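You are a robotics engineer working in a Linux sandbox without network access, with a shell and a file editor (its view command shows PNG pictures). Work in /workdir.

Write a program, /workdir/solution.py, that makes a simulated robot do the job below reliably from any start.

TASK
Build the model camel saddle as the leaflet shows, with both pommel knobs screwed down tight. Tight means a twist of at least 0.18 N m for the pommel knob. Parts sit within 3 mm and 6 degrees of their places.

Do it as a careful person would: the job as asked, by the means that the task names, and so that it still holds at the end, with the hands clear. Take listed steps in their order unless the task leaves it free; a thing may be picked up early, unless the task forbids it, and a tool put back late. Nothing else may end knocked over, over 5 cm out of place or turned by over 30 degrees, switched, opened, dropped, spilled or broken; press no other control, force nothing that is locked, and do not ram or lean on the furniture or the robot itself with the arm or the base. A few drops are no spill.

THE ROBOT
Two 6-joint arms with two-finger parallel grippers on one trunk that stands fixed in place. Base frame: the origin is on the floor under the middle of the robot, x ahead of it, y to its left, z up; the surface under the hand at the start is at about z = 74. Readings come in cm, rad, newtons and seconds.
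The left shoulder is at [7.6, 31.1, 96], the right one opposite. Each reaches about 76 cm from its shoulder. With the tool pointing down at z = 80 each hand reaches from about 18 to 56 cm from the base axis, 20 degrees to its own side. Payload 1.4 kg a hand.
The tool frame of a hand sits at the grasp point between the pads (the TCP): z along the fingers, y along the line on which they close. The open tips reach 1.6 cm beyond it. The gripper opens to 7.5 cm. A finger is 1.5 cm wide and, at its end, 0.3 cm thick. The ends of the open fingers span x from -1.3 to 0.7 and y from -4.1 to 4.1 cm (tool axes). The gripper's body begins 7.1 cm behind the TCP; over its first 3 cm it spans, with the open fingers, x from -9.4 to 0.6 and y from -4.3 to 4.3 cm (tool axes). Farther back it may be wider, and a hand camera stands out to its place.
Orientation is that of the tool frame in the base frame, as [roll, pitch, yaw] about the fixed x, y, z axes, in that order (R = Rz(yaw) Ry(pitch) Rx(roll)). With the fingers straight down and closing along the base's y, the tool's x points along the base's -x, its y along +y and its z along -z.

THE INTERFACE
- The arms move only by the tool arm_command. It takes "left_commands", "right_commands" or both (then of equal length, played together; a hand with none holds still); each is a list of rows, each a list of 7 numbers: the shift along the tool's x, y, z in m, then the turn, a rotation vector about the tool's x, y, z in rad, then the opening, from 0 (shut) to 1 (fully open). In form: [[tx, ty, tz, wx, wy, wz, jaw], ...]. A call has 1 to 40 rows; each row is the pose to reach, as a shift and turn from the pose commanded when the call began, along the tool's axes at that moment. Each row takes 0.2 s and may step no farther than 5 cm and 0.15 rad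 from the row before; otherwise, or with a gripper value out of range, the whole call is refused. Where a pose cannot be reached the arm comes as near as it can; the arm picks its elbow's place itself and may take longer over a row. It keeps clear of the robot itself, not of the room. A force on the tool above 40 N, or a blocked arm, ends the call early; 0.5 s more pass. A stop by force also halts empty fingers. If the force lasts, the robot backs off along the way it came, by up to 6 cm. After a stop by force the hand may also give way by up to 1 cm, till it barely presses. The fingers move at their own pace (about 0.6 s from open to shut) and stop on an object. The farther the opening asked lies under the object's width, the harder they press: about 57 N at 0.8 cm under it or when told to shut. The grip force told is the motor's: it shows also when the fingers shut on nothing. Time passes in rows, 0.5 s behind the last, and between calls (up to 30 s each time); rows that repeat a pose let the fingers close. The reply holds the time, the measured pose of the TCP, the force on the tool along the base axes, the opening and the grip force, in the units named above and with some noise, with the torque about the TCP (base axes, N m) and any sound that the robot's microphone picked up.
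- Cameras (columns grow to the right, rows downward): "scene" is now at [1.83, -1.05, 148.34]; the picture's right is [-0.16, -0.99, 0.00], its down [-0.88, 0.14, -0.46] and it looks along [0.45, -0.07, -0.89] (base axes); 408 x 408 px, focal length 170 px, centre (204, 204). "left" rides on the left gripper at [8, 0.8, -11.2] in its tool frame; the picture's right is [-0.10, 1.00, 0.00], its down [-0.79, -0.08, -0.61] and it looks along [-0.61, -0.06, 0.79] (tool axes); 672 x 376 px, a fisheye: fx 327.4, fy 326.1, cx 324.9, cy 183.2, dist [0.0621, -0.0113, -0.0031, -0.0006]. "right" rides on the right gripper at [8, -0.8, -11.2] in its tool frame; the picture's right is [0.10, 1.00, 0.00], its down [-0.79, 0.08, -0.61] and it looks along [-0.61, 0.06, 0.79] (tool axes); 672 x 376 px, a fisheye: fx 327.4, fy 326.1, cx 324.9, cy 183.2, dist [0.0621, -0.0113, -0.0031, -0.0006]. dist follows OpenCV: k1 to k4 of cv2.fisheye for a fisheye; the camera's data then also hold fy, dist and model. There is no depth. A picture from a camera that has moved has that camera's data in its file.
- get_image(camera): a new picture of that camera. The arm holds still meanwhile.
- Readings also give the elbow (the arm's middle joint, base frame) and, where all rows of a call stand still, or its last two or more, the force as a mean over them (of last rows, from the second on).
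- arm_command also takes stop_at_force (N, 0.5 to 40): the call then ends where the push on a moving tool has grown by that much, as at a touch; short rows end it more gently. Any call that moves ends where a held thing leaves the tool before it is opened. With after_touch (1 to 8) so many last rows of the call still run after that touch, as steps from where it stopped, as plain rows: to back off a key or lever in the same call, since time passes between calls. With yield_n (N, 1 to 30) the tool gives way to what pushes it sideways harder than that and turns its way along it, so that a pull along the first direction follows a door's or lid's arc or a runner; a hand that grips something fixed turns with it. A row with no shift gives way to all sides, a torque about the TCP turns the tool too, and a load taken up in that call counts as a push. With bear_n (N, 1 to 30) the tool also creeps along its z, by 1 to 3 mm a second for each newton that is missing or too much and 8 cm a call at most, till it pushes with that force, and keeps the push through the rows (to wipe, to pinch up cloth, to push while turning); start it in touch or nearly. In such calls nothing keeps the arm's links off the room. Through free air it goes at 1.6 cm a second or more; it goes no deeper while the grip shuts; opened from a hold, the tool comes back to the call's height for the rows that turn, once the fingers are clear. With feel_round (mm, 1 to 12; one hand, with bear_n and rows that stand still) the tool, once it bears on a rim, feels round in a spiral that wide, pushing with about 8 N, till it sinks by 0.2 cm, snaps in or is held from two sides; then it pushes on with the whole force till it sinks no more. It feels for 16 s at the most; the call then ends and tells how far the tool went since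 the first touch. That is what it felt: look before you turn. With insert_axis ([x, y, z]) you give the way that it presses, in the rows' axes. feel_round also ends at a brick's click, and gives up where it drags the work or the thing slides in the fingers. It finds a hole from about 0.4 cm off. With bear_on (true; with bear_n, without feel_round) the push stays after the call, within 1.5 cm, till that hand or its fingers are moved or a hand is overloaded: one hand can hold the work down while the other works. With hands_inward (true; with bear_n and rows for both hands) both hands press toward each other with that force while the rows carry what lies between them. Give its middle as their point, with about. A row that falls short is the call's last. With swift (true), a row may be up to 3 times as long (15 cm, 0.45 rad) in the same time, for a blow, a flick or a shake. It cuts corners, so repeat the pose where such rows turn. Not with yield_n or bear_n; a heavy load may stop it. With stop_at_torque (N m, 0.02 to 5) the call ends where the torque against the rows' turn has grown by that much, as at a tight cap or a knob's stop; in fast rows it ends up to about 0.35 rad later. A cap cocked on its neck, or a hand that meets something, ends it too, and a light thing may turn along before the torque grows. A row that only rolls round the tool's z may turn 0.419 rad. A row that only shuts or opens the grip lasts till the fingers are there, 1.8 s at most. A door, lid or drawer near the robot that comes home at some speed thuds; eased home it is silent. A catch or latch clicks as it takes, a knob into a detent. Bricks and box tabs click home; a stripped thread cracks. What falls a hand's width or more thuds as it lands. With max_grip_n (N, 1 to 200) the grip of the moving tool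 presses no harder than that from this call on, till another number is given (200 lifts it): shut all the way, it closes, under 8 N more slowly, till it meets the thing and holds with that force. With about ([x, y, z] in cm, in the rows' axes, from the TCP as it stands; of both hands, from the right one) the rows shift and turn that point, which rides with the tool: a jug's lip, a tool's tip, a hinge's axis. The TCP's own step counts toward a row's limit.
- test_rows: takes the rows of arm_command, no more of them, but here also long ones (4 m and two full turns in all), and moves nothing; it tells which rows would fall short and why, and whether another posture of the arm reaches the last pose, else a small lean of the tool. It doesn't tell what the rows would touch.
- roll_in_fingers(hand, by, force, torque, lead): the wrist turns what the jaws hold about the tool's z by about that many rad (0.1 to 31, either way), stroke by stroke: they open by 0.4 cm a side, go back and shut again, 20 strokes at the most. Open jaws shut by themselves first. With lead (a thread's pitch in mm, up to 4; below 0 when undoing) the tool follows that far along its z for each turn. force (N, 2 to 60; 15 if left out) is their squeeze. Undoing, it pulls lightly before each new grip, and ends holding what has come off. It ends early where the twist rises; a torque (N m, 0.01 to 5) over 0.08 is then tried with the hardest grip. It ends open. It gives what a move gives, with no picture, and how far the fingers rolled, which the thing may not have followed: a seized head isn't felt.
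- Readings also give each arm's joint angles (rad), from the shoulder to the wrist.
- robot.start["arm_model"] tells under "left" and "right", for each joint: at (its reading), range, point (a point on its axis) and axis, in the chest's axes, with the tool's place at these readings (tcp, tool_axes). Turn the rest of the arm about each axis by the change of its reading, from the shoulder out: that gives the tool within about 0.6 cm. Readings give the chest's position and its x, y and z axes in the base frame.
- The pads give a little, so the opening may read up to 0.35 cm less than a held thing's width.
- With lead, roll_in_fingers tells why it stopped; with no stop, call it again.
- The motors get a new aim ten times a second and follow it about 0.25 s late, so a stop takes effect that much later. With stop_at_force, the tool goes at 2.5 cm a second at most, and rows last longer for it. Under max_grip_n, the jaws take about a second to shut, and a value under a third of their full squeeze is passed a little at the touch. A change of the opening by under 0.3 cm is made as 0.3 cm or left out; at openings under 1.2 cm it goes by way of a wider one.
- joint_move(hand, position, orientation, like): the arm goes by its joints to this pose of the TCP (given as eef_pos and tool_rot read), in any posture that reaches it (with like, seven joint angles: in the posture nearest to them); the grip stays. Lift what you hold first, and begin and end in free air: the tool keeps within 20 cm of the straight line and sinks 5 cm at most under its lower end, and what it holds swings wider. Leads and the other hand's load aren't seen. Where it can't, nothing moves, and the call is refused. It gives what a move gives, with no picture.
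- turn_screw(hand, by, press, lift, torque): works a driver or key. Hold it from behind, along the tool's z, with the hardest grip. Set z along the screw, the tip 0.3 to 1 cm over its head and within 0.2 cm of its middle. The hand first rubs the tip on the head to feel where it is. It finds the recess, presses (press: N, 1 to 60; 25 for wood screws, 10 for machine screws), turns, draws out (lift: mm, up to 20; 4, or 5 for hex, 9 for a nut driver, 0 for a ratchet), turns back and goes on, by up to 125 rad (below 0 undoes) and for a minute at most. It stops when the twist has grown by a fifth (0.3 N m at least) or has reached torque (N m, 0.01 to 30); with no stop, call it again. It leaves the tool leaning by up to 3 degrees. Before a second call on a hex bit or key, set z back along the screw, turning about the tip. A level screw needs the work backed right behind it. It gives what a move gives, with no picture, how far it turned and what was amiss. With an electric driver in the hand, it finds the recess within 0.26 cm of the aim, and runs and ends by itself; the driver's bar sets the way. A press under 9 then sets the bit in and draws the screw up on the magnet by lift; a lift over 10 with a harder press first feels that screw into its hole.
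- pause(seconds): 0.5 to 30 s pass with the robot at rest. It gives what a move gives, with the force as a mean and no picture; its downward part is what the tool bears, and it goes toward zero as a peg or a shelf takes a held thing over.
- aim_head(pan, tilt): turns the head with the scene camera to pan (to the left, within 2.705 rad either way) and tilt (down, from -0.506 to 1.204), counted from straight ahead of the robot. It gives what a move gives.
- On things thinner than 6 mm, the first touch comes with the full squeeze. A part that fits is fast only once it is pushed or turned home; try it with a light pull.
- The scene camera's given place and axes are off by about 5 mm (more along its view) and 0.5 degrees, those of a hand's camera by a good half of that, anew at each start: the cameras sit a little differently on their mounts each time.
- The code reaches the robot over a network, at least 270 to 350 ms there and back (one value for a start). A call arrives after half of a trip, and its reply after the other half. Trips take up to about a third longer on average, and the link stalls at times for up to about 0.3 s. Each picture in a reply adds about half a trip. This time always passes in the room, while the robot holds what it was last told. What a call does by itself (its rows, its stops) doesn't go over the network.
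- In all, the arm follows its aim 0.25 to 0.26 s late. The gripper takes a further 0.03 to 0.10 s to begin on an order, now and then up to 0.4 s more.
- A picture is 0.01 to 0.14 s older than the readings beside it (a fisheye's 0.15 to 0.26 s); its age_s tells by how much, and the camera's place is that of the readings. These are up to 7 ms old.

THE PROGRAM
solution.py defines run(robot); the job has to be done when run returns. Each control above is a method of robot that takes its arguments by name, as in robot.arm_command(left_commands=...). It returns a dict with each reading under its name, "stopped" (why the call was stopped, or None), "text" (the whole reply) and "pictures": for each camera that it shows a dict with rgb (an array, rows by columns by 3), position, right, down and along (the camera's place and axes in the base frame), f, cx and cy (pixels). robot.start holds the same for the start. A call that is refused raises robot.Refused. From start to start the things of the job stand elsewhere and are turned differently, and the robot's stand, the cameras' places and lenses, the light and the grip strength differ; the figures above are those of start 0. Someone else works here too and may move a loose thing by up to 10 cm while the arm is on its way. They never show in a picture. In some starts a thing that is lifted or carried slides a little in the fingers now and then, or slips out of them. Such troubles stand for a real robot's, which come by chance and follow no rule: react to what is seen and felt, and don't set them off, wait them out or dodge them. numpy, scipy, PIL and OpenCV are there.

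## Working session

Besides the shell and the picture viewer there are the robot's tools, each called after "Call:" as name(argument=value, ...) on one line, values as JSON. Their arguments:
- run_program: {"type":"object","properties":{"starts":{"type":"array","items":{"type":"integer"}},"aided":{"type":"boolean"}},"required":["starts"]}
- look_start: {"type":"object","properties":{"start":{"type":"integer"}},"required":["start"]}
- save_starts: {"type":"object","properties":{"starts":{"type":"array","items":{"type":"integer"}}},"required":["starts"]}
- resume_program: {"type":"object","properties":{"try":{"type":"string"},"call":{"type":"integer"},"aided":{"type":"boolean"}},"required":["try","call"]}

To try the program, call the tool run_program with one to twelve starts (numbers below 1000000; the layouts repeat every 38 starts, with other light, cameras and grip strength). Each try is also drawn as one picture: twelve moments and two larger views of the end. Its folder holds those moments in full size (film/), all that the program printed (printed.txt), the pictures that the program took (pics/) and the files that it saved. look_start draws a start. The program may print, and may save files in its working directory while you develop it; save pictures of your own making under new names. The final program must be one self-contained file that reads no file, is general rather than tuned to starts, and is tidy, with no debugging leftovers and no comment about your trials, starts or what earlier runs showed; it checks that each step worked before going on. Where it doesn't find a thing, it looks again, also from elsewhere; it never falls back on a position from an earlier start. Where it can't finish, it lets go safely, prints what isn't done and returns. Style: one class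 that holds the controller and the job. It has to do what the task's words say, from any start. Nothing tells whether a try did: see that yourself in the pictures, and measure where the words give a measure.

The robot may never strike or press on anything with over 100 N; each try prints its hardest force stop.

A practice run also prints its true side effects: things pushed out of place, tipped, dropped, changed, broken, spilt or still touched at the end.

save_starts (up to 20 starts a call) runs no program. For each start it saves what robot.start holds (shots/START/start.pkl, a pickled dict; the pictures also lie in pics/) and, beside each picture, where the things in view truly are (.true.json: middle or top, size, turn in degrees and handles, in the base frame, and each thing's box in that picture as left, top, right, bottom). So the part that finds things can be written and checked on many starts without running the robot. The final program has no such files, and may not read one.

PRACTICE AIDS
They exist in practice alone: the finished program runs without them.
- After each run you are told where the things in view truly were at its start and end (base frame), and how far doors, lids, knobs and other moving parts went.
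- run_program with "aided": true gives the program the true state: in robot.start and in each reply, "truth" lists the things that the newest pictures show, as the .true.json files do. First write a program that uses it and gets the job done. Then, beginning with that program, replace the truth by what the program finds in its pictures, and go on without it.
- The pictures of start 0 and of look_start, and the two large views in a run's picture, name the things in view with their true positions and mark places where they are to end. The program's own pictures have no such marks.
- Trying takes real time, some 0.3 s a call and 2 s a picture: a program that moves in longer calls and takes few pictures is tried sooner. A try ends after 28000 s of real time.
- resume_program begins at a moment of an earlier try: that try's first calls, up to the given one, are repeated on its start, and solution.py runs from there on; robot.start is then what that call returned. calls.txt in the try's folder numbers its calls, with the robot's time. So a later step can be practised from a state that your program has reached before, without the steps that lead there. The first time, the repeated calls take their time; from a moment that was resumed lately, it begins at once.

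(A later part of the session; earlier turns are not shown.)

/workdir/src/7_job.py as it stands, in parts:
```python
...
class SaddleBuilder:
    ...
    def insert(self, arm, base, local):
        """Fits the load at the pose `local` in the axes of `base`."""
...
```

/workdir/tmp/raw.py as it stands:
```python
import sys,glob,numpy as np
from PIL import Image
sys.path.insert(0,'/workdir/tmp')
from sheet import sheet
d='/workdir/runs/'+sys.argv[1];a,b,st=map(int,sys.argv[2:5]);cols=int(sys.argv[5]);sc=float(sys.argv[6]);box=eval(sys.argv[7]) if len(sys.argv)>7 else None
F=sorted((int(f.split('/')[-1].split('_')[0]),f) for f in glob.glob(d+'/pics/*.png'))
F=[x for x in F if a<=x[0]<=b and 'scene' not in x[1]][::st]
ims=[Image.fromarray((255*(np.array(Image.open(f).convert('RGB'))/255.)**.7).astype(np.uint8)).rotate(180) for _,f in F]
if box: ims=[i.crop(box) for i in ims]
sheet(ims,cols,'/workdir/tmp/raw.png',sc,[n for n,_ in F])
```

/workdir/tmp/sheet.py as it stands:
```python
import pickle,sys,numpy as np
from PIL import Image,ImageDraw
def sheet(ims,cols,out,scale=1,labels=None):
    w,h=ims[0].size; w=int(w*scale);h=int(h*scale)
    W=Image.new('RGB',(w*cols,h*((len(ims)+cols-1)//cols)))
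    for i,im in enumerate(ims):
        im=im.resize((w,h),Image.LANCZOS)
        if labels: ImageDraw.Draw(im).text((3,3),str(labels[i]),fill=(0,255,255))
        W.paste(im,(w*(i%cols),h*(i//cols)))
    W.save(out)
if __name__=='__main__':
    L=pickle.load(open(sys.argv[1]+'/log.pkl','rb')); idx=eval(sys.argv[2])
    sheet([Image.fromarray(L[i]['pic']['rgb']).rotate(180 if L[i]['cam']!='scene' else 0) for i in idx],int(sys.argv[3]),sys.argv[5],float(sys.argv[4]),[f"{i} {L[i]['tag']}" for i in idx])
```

Call:
run_program(starts=[721,722,723,724,725,726,727,728,729,730,731,732])

```text
start 721: the program ran to its end; ended at 1934 s after 921 calls; force stops 0; side effects: none; picture: runs/052_start721/film.png
truly, at the start (base frame, cm): saddle frame middle [41.7, 8.8, 75.2], turned -138.0 degrees; saddle arch middle [53.8, 36.0, 83.3], turned -94.0 degrees; side lattice middle [45.4, -15.4, 78.7], turned -82.0 degrees; pommel collar middle [32.3, 25.7, 75.5], turned -86.0 degrees; saddle arch middle [53.3, 29.6, 83.3], turned -94.0 degrees; side lattice middle [51.4, -14.5, 78.7], turned -82.0 degrees; pommel collar middle [32.2, 46.8, 75.5], turned 157.0 degrees; saddle seat middle [31.5, -20.5, 75.3], turned -74.0 degrees; pommel knob middle [40.6, -30.0, 75.5], turned 97.0 degrees; arch rack middle [53.6, 32.8, 75.3], turned -94.0 degrees; lattice rack middle [48.4, -14.9, 75.3], turned -82.0 degrees
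truly, at the end (base frame, cm): saddle frame middle [28.1, 5.6, 75.2], turned 89.0 degrees; saddle arch middle [28.3, 14.4, 83.2], turned 89.0 degrees; side lattice middle [22.1, 5.7, 78.6], turned -91.0 degrees; pommel collar middle [28.0, -3.2, 88.9], turned -131.0 degrees; saddle arch middle [27.9, -3.1, 83.2], turned -91.0 degrees; side lattice middle [34.1, 5.5, 78.6], turned -91.0 degrees; pommel collar middle [28.2, 14.4, 88.9], turned 44.0 degrees; saddle seat middle [28.1, 5.7, 87.5], turned -91.0 degrees; pommel knob middle [28.3, 14.4, 91.9], turned -2.0 degrees; pommel knob middle [27.9, -3.1, 91.9], turned -110.0 degrees
The saddle is built and both knobs are tight.

start 722: the program ran to its end; ended at 2018 s after 1009 calls; force stops 0; side effects: none; picture: runs/052_start722/film.png
truly, at the start (base frame, cm): saddle frame middle [40.3, 3.3, 75.2], turned 144.0 degrees; saddle arch middle [46.4, 27.7, 83.3], turned -88.0 degrees; side lattice middle [48.1, -23.7, 78.7], turned -93.0 degrees; pommel collar middle [31.1, 32.3, 75.5], turned 114.0 degrees; saddle arch middle [46.6, 21.3, 83.3], turned -88.0 degrees; side lattice middle [54.1, -24.0, 78.7], turned -93.0 degrees; pommel collar middle [58.8, 34.5, 75.5], turned 44.0 degrees; saddle seat middle [33.0, -35.6, 75.3], turned -131.0 degrees; pommel knob middle [61.1, -29.1, 75.5], turned 164.0 degrees; pommel knob middle [37.9, -17.0, 75.5], turned -143.0 degrees; arch rack middle [46.5, 24.5, 75.3], turned -88.0 degrees; lattice rack middle [51.1, -23.8, 75.3], turned -93.0 degrees
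truly, at the end (base frame, cm): saddle frame middle [28.8, 2.4, 75.2], turned 90.0 degrees; saddle arch middle [28.8, 11.1, 83.2], turned 90.0 degrees; side lattice middle [22.8, 2.3, 78.6], turned -90.0 degrees; pommel collar middle [28.7, 11.2, 88.9], turned 26.0 degrees; saddle arch middle [28.8, -6.4, 83.2], turned -90.0 degrees; side lattice middle [34.8, 2.3, 78.6], turned 90.0 degrees; pommel collar middle [28.8, -6.5, 88.9], turned -7.0 degrees; saddle seat middle [28.8, 2.4, 87.5], turned -90.0 degrees; pommel knob middle [28.8, 11.1, 91.9], turned -16.0 degrees; pommel knob middle [28.8, -6.4, 91.9], turned -19.0 degrees
trouble: the arm was stopped: stopped in row 8 (left hand): the held thing left the tool; the commanded pose is now the measured one
trouble: no arm can bring the collar
trouble: no arm can bring the collar
The saddle is built and both knobs are tight.

start 723: the program ran to its end; ended at 1912 s after 930 calls; force stops 0; side effects: none; picture: runs/052_start723/film.png
truly, at the start (base frame, cm): saddle frame middle [31.5, 4.6, 75.2], turned -169.0 degrees; saddle arch middle [48.8, 35.7, 83.3], turned -79.0 degrees; side lattice middle [43.1, -20.1, 78.7], turned -94.0 degrees; pommel collar middle [49.6, 8.1, 75.5], turned 131.0 degrees; saddle arch middle [50.0, 29.4, 83.3], turned -79.0 degrees; side lattice middle [49.1, -20.6, 78.7], turned -94.0 degrees; pommel collar middle [29.4, 19.9, 75.5], turned 116.0 degrees; saddle seat middle [28.2, -22.5, 75.3], turned 110.0 degrees; pommel knob middle [47.5, -42.7, 75.5], turned -19.0 degrees; pommel knob middle [48.9, -33.1, 75.5], turned 100.0 degrees; arch rack middle [49.4, 32.6, 75.3], turned -79.0 degrees; lattice rack middle [46.1, -20.4, 75.3], turned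 -94.0 degrees
truly, at the end (base frame, cm): saddle frame middle [28.4, 3.5, 75.2], turned -89.0 degrees; saddle arch middle [28.2, 12.3, 83.2], turned 90.0 degrees; side lattice middle [22.3, 3.4, 78.6], turned -89.0 degrees; pommel collar middle [28.5, -5.3, 88.9], turned 65.0 degrees; saddle arch middle [28.5, -5.3, 83.2], turned -89.0 degrees; side lattice middle [34.3, 3.5, 78.6], turned -89.0 degrees; pommel collar middle [28.2, 12.3, 88.9], turned 33.0 degrees; saddle seat middle [28.4, 3.5, 87.5], turned 91.0 degrees; pommel knob middle [28.2, 12.3, 91.9], turned 60.0 degrees; pommel knob middle [28.5, -5.3, 91.9], turned -108.0 degrees
trouble: the frame is not where it was
trouble: the arm was stopped: stopped in row 9 (left hand): the held thing left the tool; the commanded pose is now the measured one
The saddle is built and both knobs are tight.

start 724: the program ran to its end; ended at 1893 s after 932 calls; force stops 0; side effects: none; picture: runs/052_start724/film.png
truly, at the start (base frame, cm): saddle frame middle [33.4, 15.8, 75.2], turned -2.0 degrees; saddle arch middle [48.1, 49.2, 83.3], turned -126.0 degrees; side lattice middle [46.6, -2.8, 78.7], turned -79.0 degrees; pommel collar middle [44.2, 28.9, 75.5], turned 40.0 degrees; saddle arch middle [44.3, 44.1, 83.3], turned -126.0 degrees; side lattice middle [52.5, -1.7, 78.7], turned -79.0 degrees; pommel collar middle [25.5, 44.3, 75.5], turned 95.0 degrees; saddle seat middle [29.6, -6.7, 75.3], turned 130.0 degrees; pommel knob middle [47.1, -18.6, 75.5], turned 173.0 degrees; pommel knob middle [63.4, -13.8, 75.5], turned -29.0 degrees; arch rack middle [46.2, 46.7, 75.3], turned -126.0 degrees
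truly, at the end (base frame, cm): saddle frame middle [33.3, 15.8, 75.2], turned -2.0 degrees; saddle arch middle [42.0, 15.5, 83.2], turned 178.0 degrees; side lattice middle [33.0, 9.8, 78.6], turned 178.0 degrees; pommel collar middle [24.5, 16.1, 88.9], turned 39.0 degrees; saddle arch middle [24.5, 16.1, 83.2], turned 178.0 degrees; side lattice middle [33.6, 21.8, 78.6], turned -2.0 degrees; pommel collar middle [42.0, 15.5, 88.9], turned 76.0 degrees; saddle seat middle [33.3, 15.8, 87.5], turned 178.0 degrees; pommel knob middle [42.0, 15.5, 91.9], turned -32.0 degrees; pommel knob middle [24.5, 16.1, 91.9], turned 131.0 degrees; arch rack middle [46.2, 46.6, 75.3], turned -126.0 degrees
trouble: the knob is not where it was
The saddle is built and both knobs are tight.

start 725: the program ran to its end; ended at 1953 s after 978 calls; force stops 0; side effects: none; picture: runs/052_start725/film.png
truly, at the start (base frame, cm): saddle frame middle [33.5, -0.8, 75.2], turned 2.0 degrees; saddle arch middle [47.8, 22.3, 83.3], turned -98.0 degrees; side lattice middle [47.2, -21.7, 78.7], turned -80.0 degrees; pommel collar middle [31.9, 33.3, 75.5], turned 143.0 degrees; saddle arch middle [47.0, 16.0, 83.3], turned -98.0 degrees; side lattice middle [53.1, -20.6, 78.7], turned -80.0 degrees; pommel collar middle [39.5, 34.7, 75.5], turned -151.0 degrees; saddle seat middle [24.7, -24.2, 75.3], turned -122.0 degrees; pommel knob middle [35.1, -39.1, 75.5], turned -45.0 degrees; pommel knob middle [38.6, -30.4, 75.5], turned 58.0 degrees; arch rack middle [47.4, 19.2, 75.3], turned -98.0 degrees; lattice rack middle [50.2, -21.2, 75.3], turned -80.0 degrees; leaflet middle [70.2, 8.5, 87.3], turned -96.0 degrees
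truly, at the end (base frame, cm): saddle frame middle [28.6, 6.3, 75.2], turned 90.0 degrees; saddle arch middle [28.6, 15.1, 83.2], turned -91.0 degrees; side lattice middle [34.6, 6.3, 78.6], turned -90.0 degrees; pommel collar middle [28.6, 15.1, 88.9], turned 53.0 degrees; saddle arch middle [28.7, -2.4, 83.2], turned -90.0 degrees; side lattice middle [22.7, 6.4, 78.6], turned -91.0 degrees; pommel collar middle [28.7, -2.5, 88.9], turned 116.0 degrees; saddle seat middle [28.6, 6.4, 87.5], turned -90.0 degrees; pommel knob middle [28.6, 15.1, 91.9], turned 49.0 degrees; pommel knob middle [28.7, -2.4, 91.9], turned -149.0 degrees
The saddle is built and both knobs are tight.

start 726: the program ran to its end; ended at 1926 s after 907 calls; force stops 0; side effects: none; picture: runs/052_start726/film.png
truly, at the start (base frame, cm): saddle frame middle [41.8, 6.1, 75.2], turned -73.0 degrees; saddle arch middle [47.0, 39.9, 83.3], turned -108.0 degrees; side lattice middle [45.1, -18.1, 78.7], turned -90.0 degrees; pommel collar middle [47.7, 49.1, 75.5], turned -79.0 degrees; saddle arch middle [45.0, 33.8, 83.3], turned -108.0 degrees; side lattice middle [51.1, -18.1, 78.7], turned -90.0 degrees; pommel collar middle [27.5, 7.3, 75.5], turned 144.0 degrees; saddle seat middle [29.9, -25.7, 75.3], turned -24.0 degrees; pommel knob middle [31.3, -36.4, 75.5], turned 66.0 degrees; pommel knob middle [61.2, -16.2, 75.5], turned 62.0 degrees; arch rack middle [46.0, 36.8, 75.3], turned -108.0 degrees; leaflet middle [69.0, 13.7, 87.3], turned -94.0 degrees; lattice rack middle [48.1, -18.1, 75.3], turned -90.0 degrees
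truly, at the end (base frame, cm): saddle frame middle [28.4, -0.7, 75.2], turned -90.0 degrees; saddle arch middle [28.3, -9.4, 83.1], turned 89.0 degrees; side lattice middle [22.4, -0.7, 78.6], turned -90.0 degrees; pommel collar middle [28.3, -9.4, 88.9], turned 167.0 degrees; saddle arch middle [28.4, 8.1, 83.2], turned 89.0 degrees; side lattice middle [34.4, -0.8, 78.6], turned -90.0 degrees; pommel collar middle [28.4, 8.1, 88.9], turned 99.0 degrees; saddle seat middle [28.4, -0.6, 87.5], turned 90.0 degrees; pommel knob middle [28.3, -9.4, 91.9], turned -127.0 degrees; pommel knob middle [28.4, 8.1, 91.9], turned -150.0 degrees; arch rack middle [45.9, 36.8, 75.3], turned -108.0 degrees
The saddle is built and both knobs are tight.

start 727: the program ran to its end; ended at 2187 s after 1154 calls; force stops 0; side effects: none; picture: runs/052_start727/film.png
truly, at the start (base frame, cm): saddle frame middle [57.9, -3.3, 75.2], turned 56.0 degrees; saddle arch middle [77.2, 13.1, 83.3], turned -137.0 degrees; side lattice middle [39.1, -25.6, 78.7], turned -159.0 degrees; pommel collar middle [41.4, 4.5, 75.5], turned 102.0 degrees; saddle arch middle [72.5, 8.7, 83.3], turned -137.0 degrees; side lattice middle [41.3, -31.2, 78.7], turned -159.0 degrees; pommel collar middle [48.6, 20.3, 75.5], turned 137.0 degrees; saddle seat middle [25.0, -23.0, 75.3], turned 30.0 degrees; pommel knob middle [33.6, -3.6, 75.5], turned 21.0 degrees; pommel knob middle [28.4, -36.8, 75.5], turned -81.0 degrees; lattice rack middle [40.2, -28.4, 75.3], turned -159.0 degrees
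truly, at the end (base frame, cm): saddle frame middle [36.2, -5.9, 75.2], turned -29.0 degrees; saddle arch middle [43.9, -10.2, 83.2], turned 150.0 degrees; side lattice middle [33.3, -11.2, 78.6], turned 151.0 degrees; pommel collar middle [43.9, -10.2, 88.9], turned 161.0 degrees; saddle arch middle [28.6, -1.7, 83.2], turned 151.0 degrees; side lattice middle [39.1, -0.6, 78.6], turned 151.0 degrees; saddle seat middle [36.2, -5.9, 87.5], turned 151.0 degrees; pommel knob middle [28.6, -1.7, 91.9], turned 138.0 degrees; pommel knob middle [43.9, -10.2, 91.9], turned 70.0 degrees; clay pot middle [40.3, -64.4, 78.6], turned -135.0 degrees; lattice rack middle [40.2, -28.4, 75.3], turned -159.0 degrees
The saddle is built and both knobs are tight.

start 728: the program ran to its end; ended at 1941 s after 937 calls; force stops 0; side effects: none; picture: runs/052_start728/film.png
truly, at the start (base frame, cm): saddle frame middle [48.3, 16.2, 75.2], turned 95.0 degrees; saddle arch middle [46.7, 42.1, 83.3], turned -85.0 degrees; side lattice middle [45.5, -8.1, 78.7], turned -92.0 degrees; pommel collar middle [22.9, 12.8, 75.5], turned 114.0 degrees; saddle arch middle [47.3, 35.7, 83.3], turned -85.0 degrees; side lattice middle [51.5, -8.3, 78.7], turned -92.0 degrees; pommel collar middle [27.3, 45.7, 75.5], turned -105.0 degrees; saddle seat middle [31.5, -26.6, 75.3], turned -149.0 degrees; pommel knob middle [21.8, 4.2, 75.5], turned -89.0 degrees; pommel knob middle [27.0, -1.4, 75.5], turned -94.0 degrees; arch rack middle [47.0, 38.9, 75.3], turned -85.0 degrees; lattice rack middle [48.5, -8.2, 75.3], turned -92.0 degrees
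truly, at the end (base frame, cm): saddle frame middle [33.7, 3.0, 75.2], turned 76.0 degrees; saddle arch middle [31.5, -5.5, 83.2], turned 76.0 degrees; side lattice middle [27.8, 4.5, 78.6], turned -104.0 degrees; pommel collar middle [31.5, -5.5, 88.9], turned 99.0 degrees; saddle arch middle [35.8, 11.6, 83.2], turned -105.0 degrees; side lattice middle [39.5, 1.5, 78.6], turned -104.0 degrees; pommel collar middle [35.8, 11.6, 88.9], turned -78.0 degrees; saddle seat middle [33.7, 3.1, 87.5], turned -104.0 degrees; pommel knob middle [35.8, 11.6, 91.9], turned 94.0 degrees; pommel knob middle [31.5, -5.5, 91.9], turned 2.0 degrees; arch rack middle [47.0, 38.9, 75.3], turned -85.0 degrees
trouble: the seat is not where it was
trouble: the arm was stopped: stopped in row 9 (left hand): the held thing left the tool; the commanded pose is now the measured one
The saddle is built and both knobs are tight.

start 729: the program ran to its end; ended at 1962 s after 980 calls; force stops 0; side effects: none; picture: runs/052_start729/film.png
truly, at the start (base frame, cm): saddle frame middle [38.4, 21.1, 75.2], turned 0.0 degrees; saddle arch middle [41.7, 41.8, 83.3], turned -99.0 degrees; side lattice middle [41.7, -6.0, 78.7], turned -99.0 degrees; pommel collar middle [21.4, 23.5, 75.5], turned -38.0 degrees; saddle arch middle [40.8, 35.5, 83.3], turned -99.0 degrees; side lattice middle [47.6, -7.0, 78.7], turned -99.0 degrees; pommel collar middle [22.4, 42.5, 75.5], turned -48.0 degrees; saddle seat middle [23.7, -12.2, 75.3], turned -76.0 degrees; pommel knob middle [48.8, -22.0, 75.5], turned -75.0 degrees; pommel knob middle [69.7, -5.1, 75.5], turned -4.0 degrees; arch rack middle [41.2, 38.7, 75.3], turned -99.0 degrees; lattice rack middle [44.7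, -6.5, 75.3], turned -99.0 degrees
truly, at the end (base frame, cm): saddle frame middle [31.0, 11.6, 75.2], turned -106.0 degrees; saddle arch middle [33.4, 20.1, 83.2], turned 74.0 degrees; side lattice middle [25.3, 13.3, 78.6], turned -106.0 degrees; pommel collar middle [33.4, 20.1, 88.9], turned -29.0 degrees; saddle arch middle [28.6, 3.2, 83.1], turned 74.0 degrees; side lattice middle [36.8, 10.0, 78.6], turned -106.0 degrees; pommel collar middle [28.5, 3.2, 88.9], turned 117.0 degrees; saddle seat middle [31.0, 11.7, 87.5], turned -106.0 degrees; pommel knob middle [28.6, 3.2, 91.9], turned 78.0 degrees; pommel knob middle [33.4, 20.1, 91.9], turned -147.0 degrees; arch rack middle [41.2, 38.7, 75.3], turned -99.0 degrees
The saddle is built and both knobs are tight.

start 730: the program ran to its end; ended at 1934 s after 913 calls; force stops 0; side effects: saddle collar on the floor; picture: runs/052_start730/film.png
truly, at the start (base frame, cm): saddle frame middle [39.6, 2.9, 75.2], turned 158.0 degrees; saddle arch middle [47.0, 31.0, 83.3], turned -73.0 degrees; side lattice middle [42.2, -27.2, 78.7], turned -99.0 degrees; pommel collar middle [18.8, 17.9, 75.5], turned 37.0 degrees; saddle arch middle [48.9, 24.9, 83.3], turned -73.0 degrees; side lattice middle [48.1, -28.2, 78.7], turned -99.0 degrees; pommel collar middle [33.8, 27.1, 75.5], turned 60.0 degrees; saddle seat middle [29.9, -24.0, 75.3], turned 118.0 degrees; pommel knob middle [58.0, -32.2, 75.5], turned -157.0 degrees; pommel knob middle [52.4, -43.4, 75.5], turned 22.0 degrees; arch rack middle [47.9, 27.9, 75.3], turned -73.0 degrees; lattice rack middle [45.1, -27.7, 75.3], turned -99.0 degrees; leaflet middle [69.3, -4.2, 87.3], turned -90.0 degrees
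truly, at the end (base frame, cm): saddle frame middle [34.0, 2.4, 75.2], turned -123.0 degrees; saddle arch middle [38.7, 9.8, 83.2], turned 57.0 degrees; side lattice middle [28.9, 5.7, 78.6], turned -123.0 degrees; saddle arch middle [29.2, -5.0, 83.2], turned -123.0 degrees; side lattice middle [38.9, -0.9, 78.6], turned -123.0 degrees; pommel collar middle [38.7, 9.8, 88.9], turned 119.0 degrees; saddle seat middle [33.9, 2.5, 87.5], turned -123.0 degrees; pommel knob middle [38.8, 9.8, 91.9], turned 26.0 degrees; pommel knob middle [29.2, -5.0, 91.9], turned 118.0 degrees
trouble: the arm was stopped: stopped in row 7 (right hand): the held thing left the tool; the commanded pose is now the measured one
trouble: not found: collar
trouble: the fingers do not get down round the knob
The saddle is built and both knobs are tight.

start 731: the program ran to its end; ended at 1831 s after 914 calls; force stops 0; side effects: none; picture: runs/052_start731/film.png
truly, at the start (base frame, cm): saddle frame middle [47.7, 18.4, 75.2], turned -167.0 degrees; saddle arch middle [48.0, 46.6, 83.3], turned -105.0 degrees; side lattice middle [56.4, -8.0, 78.7], turned -107.0 degrees; pommel collar middle [34.3, 46.5, 75.5], turned 165.0 degrees; saddle arch middle [46.4, 40.5, 83.3], turned -105.0 degrees; side lattice middle [62.1, -9.7, 78.7], turned -107.0 degrees; pommel collar middle [31.4, 38.3, 75.5], turned 5.0 degrees; saddle seat middle [40.8, -25.5, 75.3], turned -114.0 degrees; pommel knob middle [51.5, -23.5, 75.5], turned 30.0 degrees; pommel knob middle [45.2, 4.0, 75.5], turned -9.0 degrees; arch rack middle [47.2, 43.5, 75.3], turned -105.0 degrees
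truly, at the end (base frame, cm): saddle frame middle [33.6, 11.9, 75.2], turned 88.0 degrees; saddle arch middle [33.9, 20.7, 83.2], turned 88.0 degrees; side lattice middle [27.7, 12.1, 78.6], turned -92.0 degrees; pommel collar middle [33.5, 3.1, 88.9], turned 53.0 degrees; saddle arch middle [33.4, 3.1, 83.2], turned 88.0 degrees; side lattice middle [39.7, 11.8, 78.6], turned -92.0 degrees; pommel collar middle [33.8, 20.7, 88.9], turned -108.0 degrees; saddle seat middle [33.7, 11.9, 87.5], turned -91.0 degrees; pommel knob middle [33.4, 3.1, 91.9], turned 153.0 degrees; pommel knob middle [33.9, 20.7, 91.9], turned 30.0 degrees; arch rack middle [47.2, 43.5, 75.3], turned -105.0 degrees
trouble: the seat is not where it was
The saddle is built and both knobs are tight.

start 732: the program ran to its end; ended at 1801 s after 886 calls; force stops 0; side effects: none; picture: runs/052_start732/film.png
truly, at the start (base frame, cm): saddle frame middle [33.7, -2.3, 75.2], turned -173.0 degrees; saddle arch middle [45.1, 20.4, 83.3], turned -66.0 degrees; side lattice middle [53.0, -19.7, 78.7], turned -97.0 degrees; pommel collar middle [37.5, 34.4, 75.5], turned -153.0 degrees; saddle arch middle [47.7, 14.5, 83.3], turned -66.0 degrees; side lattice middle [58.9, -20.4, 78.7], turned -97.0 degrees; pommel collar middle [23.7, 16.3, 75.5], turned 58.0 degrees; saddle seat middle [37.6, -23.5, 75.3], turned -29.0 degrees; pommel knob middle [38.8, -35.6, 75.5], turned 38.0 degrees; pommel knob middle [65.6, -40.5, 75.5], turned 77.0 degrees; arch rack middle [46.4, 17.5, 75.3], turned -66.0 degrees; lattice rack middle [56.0, -20.0, 75.3], turned -97.0 degrees
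truly, at the end (base frame, cm): saddle frame middle [28.8, 0.2, 75.2], turned -90.0 degrees; saddle arch middle [28.8, 9.0, 83.2], turned -91.0 degrees; side lattice middle [22.8, 0.2, 78.6], turned -91.0 degrees; pommel collar middle [28.7, -8.6, 88.9], turned 140.0 degrees; saddle arch middle [28.7, -8.6, 83.2], turned -90.0 degrees; side lattice middle [34.8, 0.2, 78.6], turned -91.0 degrees; pommel collar middle [28.8, 9.0, 88.9], turned -99.0 degrees; saddle seat middle [28.8, 0.2, 87.5], turned 89.0 degrees; pommel knob middle [28.7, -8.6, 91.9], turned -150.0 degrees; pommel knob middle [28.8, 9.0, 91.9], turned -88.0 degrees
trouble: the arm was stopped: stopped in row 6 (right hand): the held thing left the tool; the commanded pose is now the measured one
The saddle is built and both knobs are tight.
```

```bash
cd /workdir && cat > tmp/around.py <<'EOF'
import glob,sys,numpy as np
from PIL import Image
sys.path.insert(0,'tmp')
from sheet import sheet
def info(d):
    F=sorted((int(f.split('/')[-1].split('_')[0]),f) for f in glob.glob(d+'/pics/*.png') if '/000_' not in f)
    C=[l.split() for l in open(d+'/calls.txt')]
    G=[int(c[0]) for c in C if c[-1]=='get_image']
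    lone=[int(c[0]) for i,c in enumerate(C[:-1]) if c[-1]=='pause' and C[i-1][-1]!='pause' and C[i+1][-1]!='pause']
    return [max(n for g,(n,f) in zip(G,F) if g<x) for x in lone]
for a in sys.argv[1:]: print(a,'last picture before each trouble:',info('runs/'+a))
EOF
python3 tmp/around.py 052_start730 052_start722 052_start723 052_start728 052_start732
N=$(python3 tmp/around.py 052_start730 | sed 's/.*\[\([0-9]*\).*/\1/'); python3 tmp/raw.py 052_start730 $((N-14)) $((N+95)) 1 5 0.45; cp tmp/raw.png tmp/raw730.png; python3 tmp/raw.py 052_start727 640 1250 12 4 0.5; cp tmp/raw.png tmp/raw727.png
```

```text
052_start730 last picture before each trouble: [365, 379, 686]
052_start722 last picture before each trouble: [384]
052_start723 last picture before each trouble: [48, 335]
052_start728 last picture before each trouble: [314, 382]
052_start732 last picture before each trouble: [263]
```

View /workdir/tmp/raw730.png

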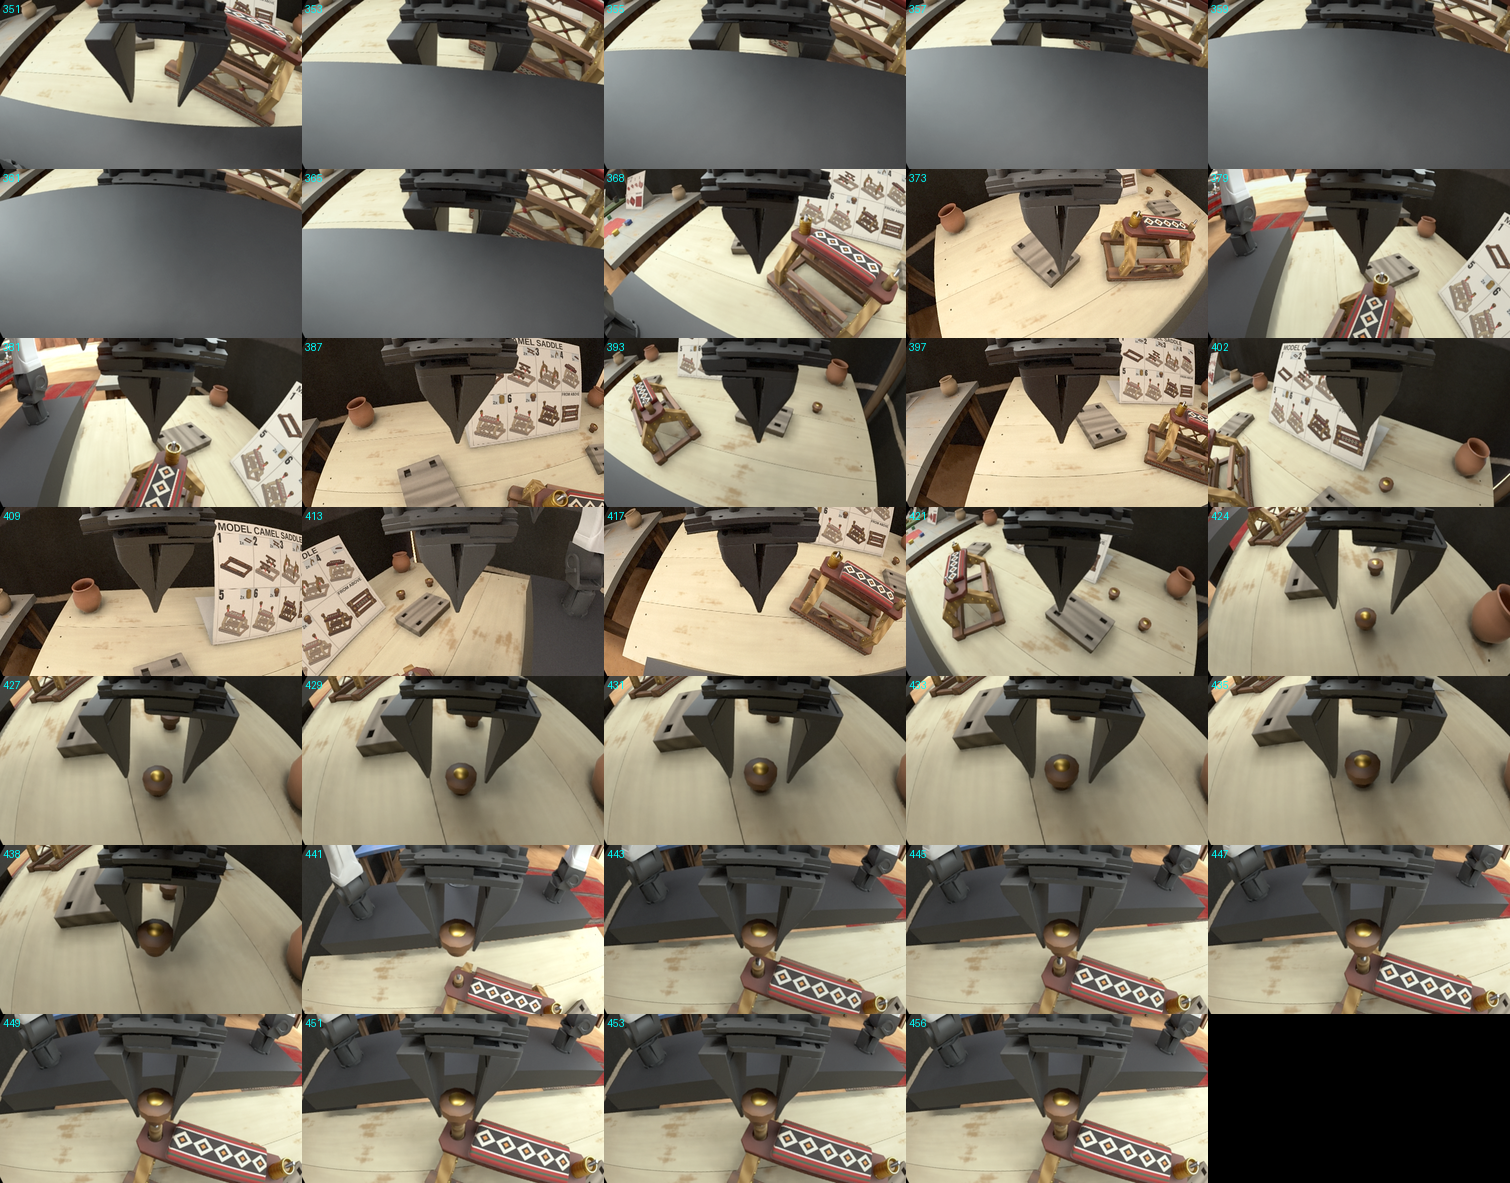

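View /workdir/tmp/raw727.png

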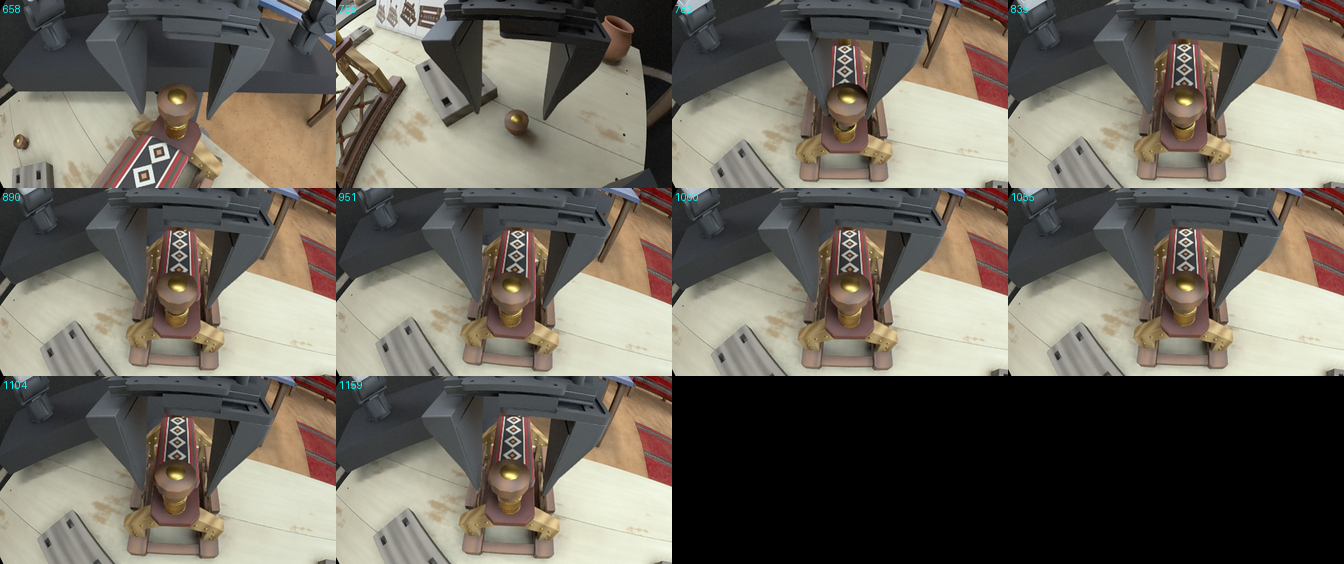

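Call:
save_starts(starts=[730])

```text
shots/730: start.pkl, pics/000_scene.true.json, pics/000_right.true.json, pics/000_left.true.json
```

```bash
cd /workdir && ls src && wc -l src/*.py && grep -n "    def " src/7_job.py
```

```text
1_geo.py
2_arm.py
3_parts.py
4_cam.py
5_fit.py
6_find.py
7_job.py
   219 src/1_geo.py
   124 src/2_arm.py
   129 src/3_parts.py
   135 src/4_cam.py
   119 src/5_fit.py
   144 src/6_find.py
  1279 src/7_job.py
  2149 total
63:    def __init__(self, robot):
87:    def note(self, reply):
94:    def error_terms(self, arm, joints):
98:    def error_at(self, arm, read):
105:    def tool(self, arm):
108:    def as_read(self, arm, T, rounds=3):
115:    def joints(self, arm, T=None, rounds=3):
119:    def send(self, arm, path, touch=False, **options):
139:    def glide(self, arm, T, step=1.5, touch=False):
147:    def move(self, arm, T, step=1.5):
157:    def set_jaw(self, arm, width, squeeze=FIRM):
163:    def add(self, sort, base=None, local=np.eye(4)):
169:    def group(self, thing):
173:    def root(self, thing):
176:    def standing(self):
182:    def shift(self, thing, T):
187:    def note_fall(self, thing):
193:    def follow_loads(self):
198:    def bodies(self, without=()):
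204:    def held(self, arm):
208:    def hand(self, arm):
211:    def cloud(self, without=()):
219:    def picture(self, camera):
222:    def scene_view(self, pan, tilt):
229:    def hand_view(self, arm):
243:    def camera_span(self, arm):
249:    def match(self, view, things, search=0.0, least=0.0):
297:    def count_diamonds(self, view, seat):
305:    def look(self, arm, thing, search=0.0, strict=False):
326:    def measure_hold(self, view):
338:        def fitted(hold, slide=give, sink=2.2 * give, sway=0.025, start=(0,) * 6):
348:        def slides(far):
372:    def spot(self, view, thing, radius):
395:    def spot_seated(self, view, thing):
404:    def check_rest(self, view, thing):
412:    def vantages(self, arm):
423:    def in_sight(self, view, points):
430:    def overview(self, arms, points):
444:    def calibrate(self, arm):
448:        def bare(view):
472:    def views(self):
502:    def missing(self):
505:    def survey(self):
530:    def reach_cost(self, arm, tools, rise, least=MIN_SLACK):
541:    def best_turn(self, arm, sort, tools, costs, rise, cloud, limit=np.inf, least=MIN_ROOM):
555:    def reach_costs(self, arm, sort, source, target, turns=slice(None)):
569:    def rough_cost(self, sort, source, target):
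574:    def plan(self, thing, source, target):
596:    def routes(self, start, goal, count):
608:    def room(self, arm, joints, hand, cloud, enough):
615:    def room_now(self, arm):
618:    def travel(self, arm, goal):
627:        def free(joints, margin):
639:    def parked(self, arm):
642:    def park(self, arm):
646:    def stand_for(self, arm, thing, goal):
667:    def approach(self, arm, thing, goal):
687:    def come_down(self, arm, thing, goal, heights, within, lever=0.0):
708:    def reach_round(self, arm, thing, take):
715:    def shut_on(self, arm, thing, lean=0.0):
727:    def pick(self, plan, slot=None, errand=None):
742:    def let_go(self, arm, T, base=None, rise=PICK_RISE):
750:    def set_down(self, arm, target):
765:    def insert(self, arm, base, local):
770:        def goal():
773:        def lower(height, step):
779:        def enters():
786:        def sticks():
813:    def check_seat(self, view, thing):
827:    def post_under(self, T):
831:    def reach_with_load(self, arm, target, rise):
839:    def deliver(self, arm):
857:    def free_spots(self, thing, near, room=4.0):
869:    def put_away(self, arm):
884:    def lay_down(self, arm):
892:    def sweeps(self, arm, T):
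904:    def widest_sweep(self, arm, T, within=np.inf):
912:    def thread_holds(self, arm, post):
922:        def fitted(height):
933:    def turning_cost(self, arm, T):
938:    def stroke(self, arm, start, axis, idle, careful):
963:    def screw(self, arm, knob, take):
986:    def screw_on(self, knob):
997:    def free_slots(self, sort):
1001:    def loose(self, sort):
1005:    def in_thought(self):
1012:    def ways(self, sort):
1024:    def best_way(self, sort):
1036:    def room_at(self, sites, thing):
1041:    def movable(self):
1044:    def assemble(self, sort):
1049:    def hemmed_in(self, thing, T):
1060:    def moves_to_site(self):
1078:    def rehearse(self, site, enough):
1089:    def sites(self):
1115:    def choose_site(self):
1128:    def detour(self, thing, target, least):
1142:    def find_no_way(self, thing):
1150:    def stand_up(self, thing):
1154:        def upright(source):
1168:    def draw_out(self, seat):
1182:    def fetch(self, sort):
1196:    def next_step(self):
1199:    def undone(self):
1204:    def work(self):
1230:    def retreat(self, arm):
1246:    def attempt(self, action, *arguments):
1260:    def build(self):
```

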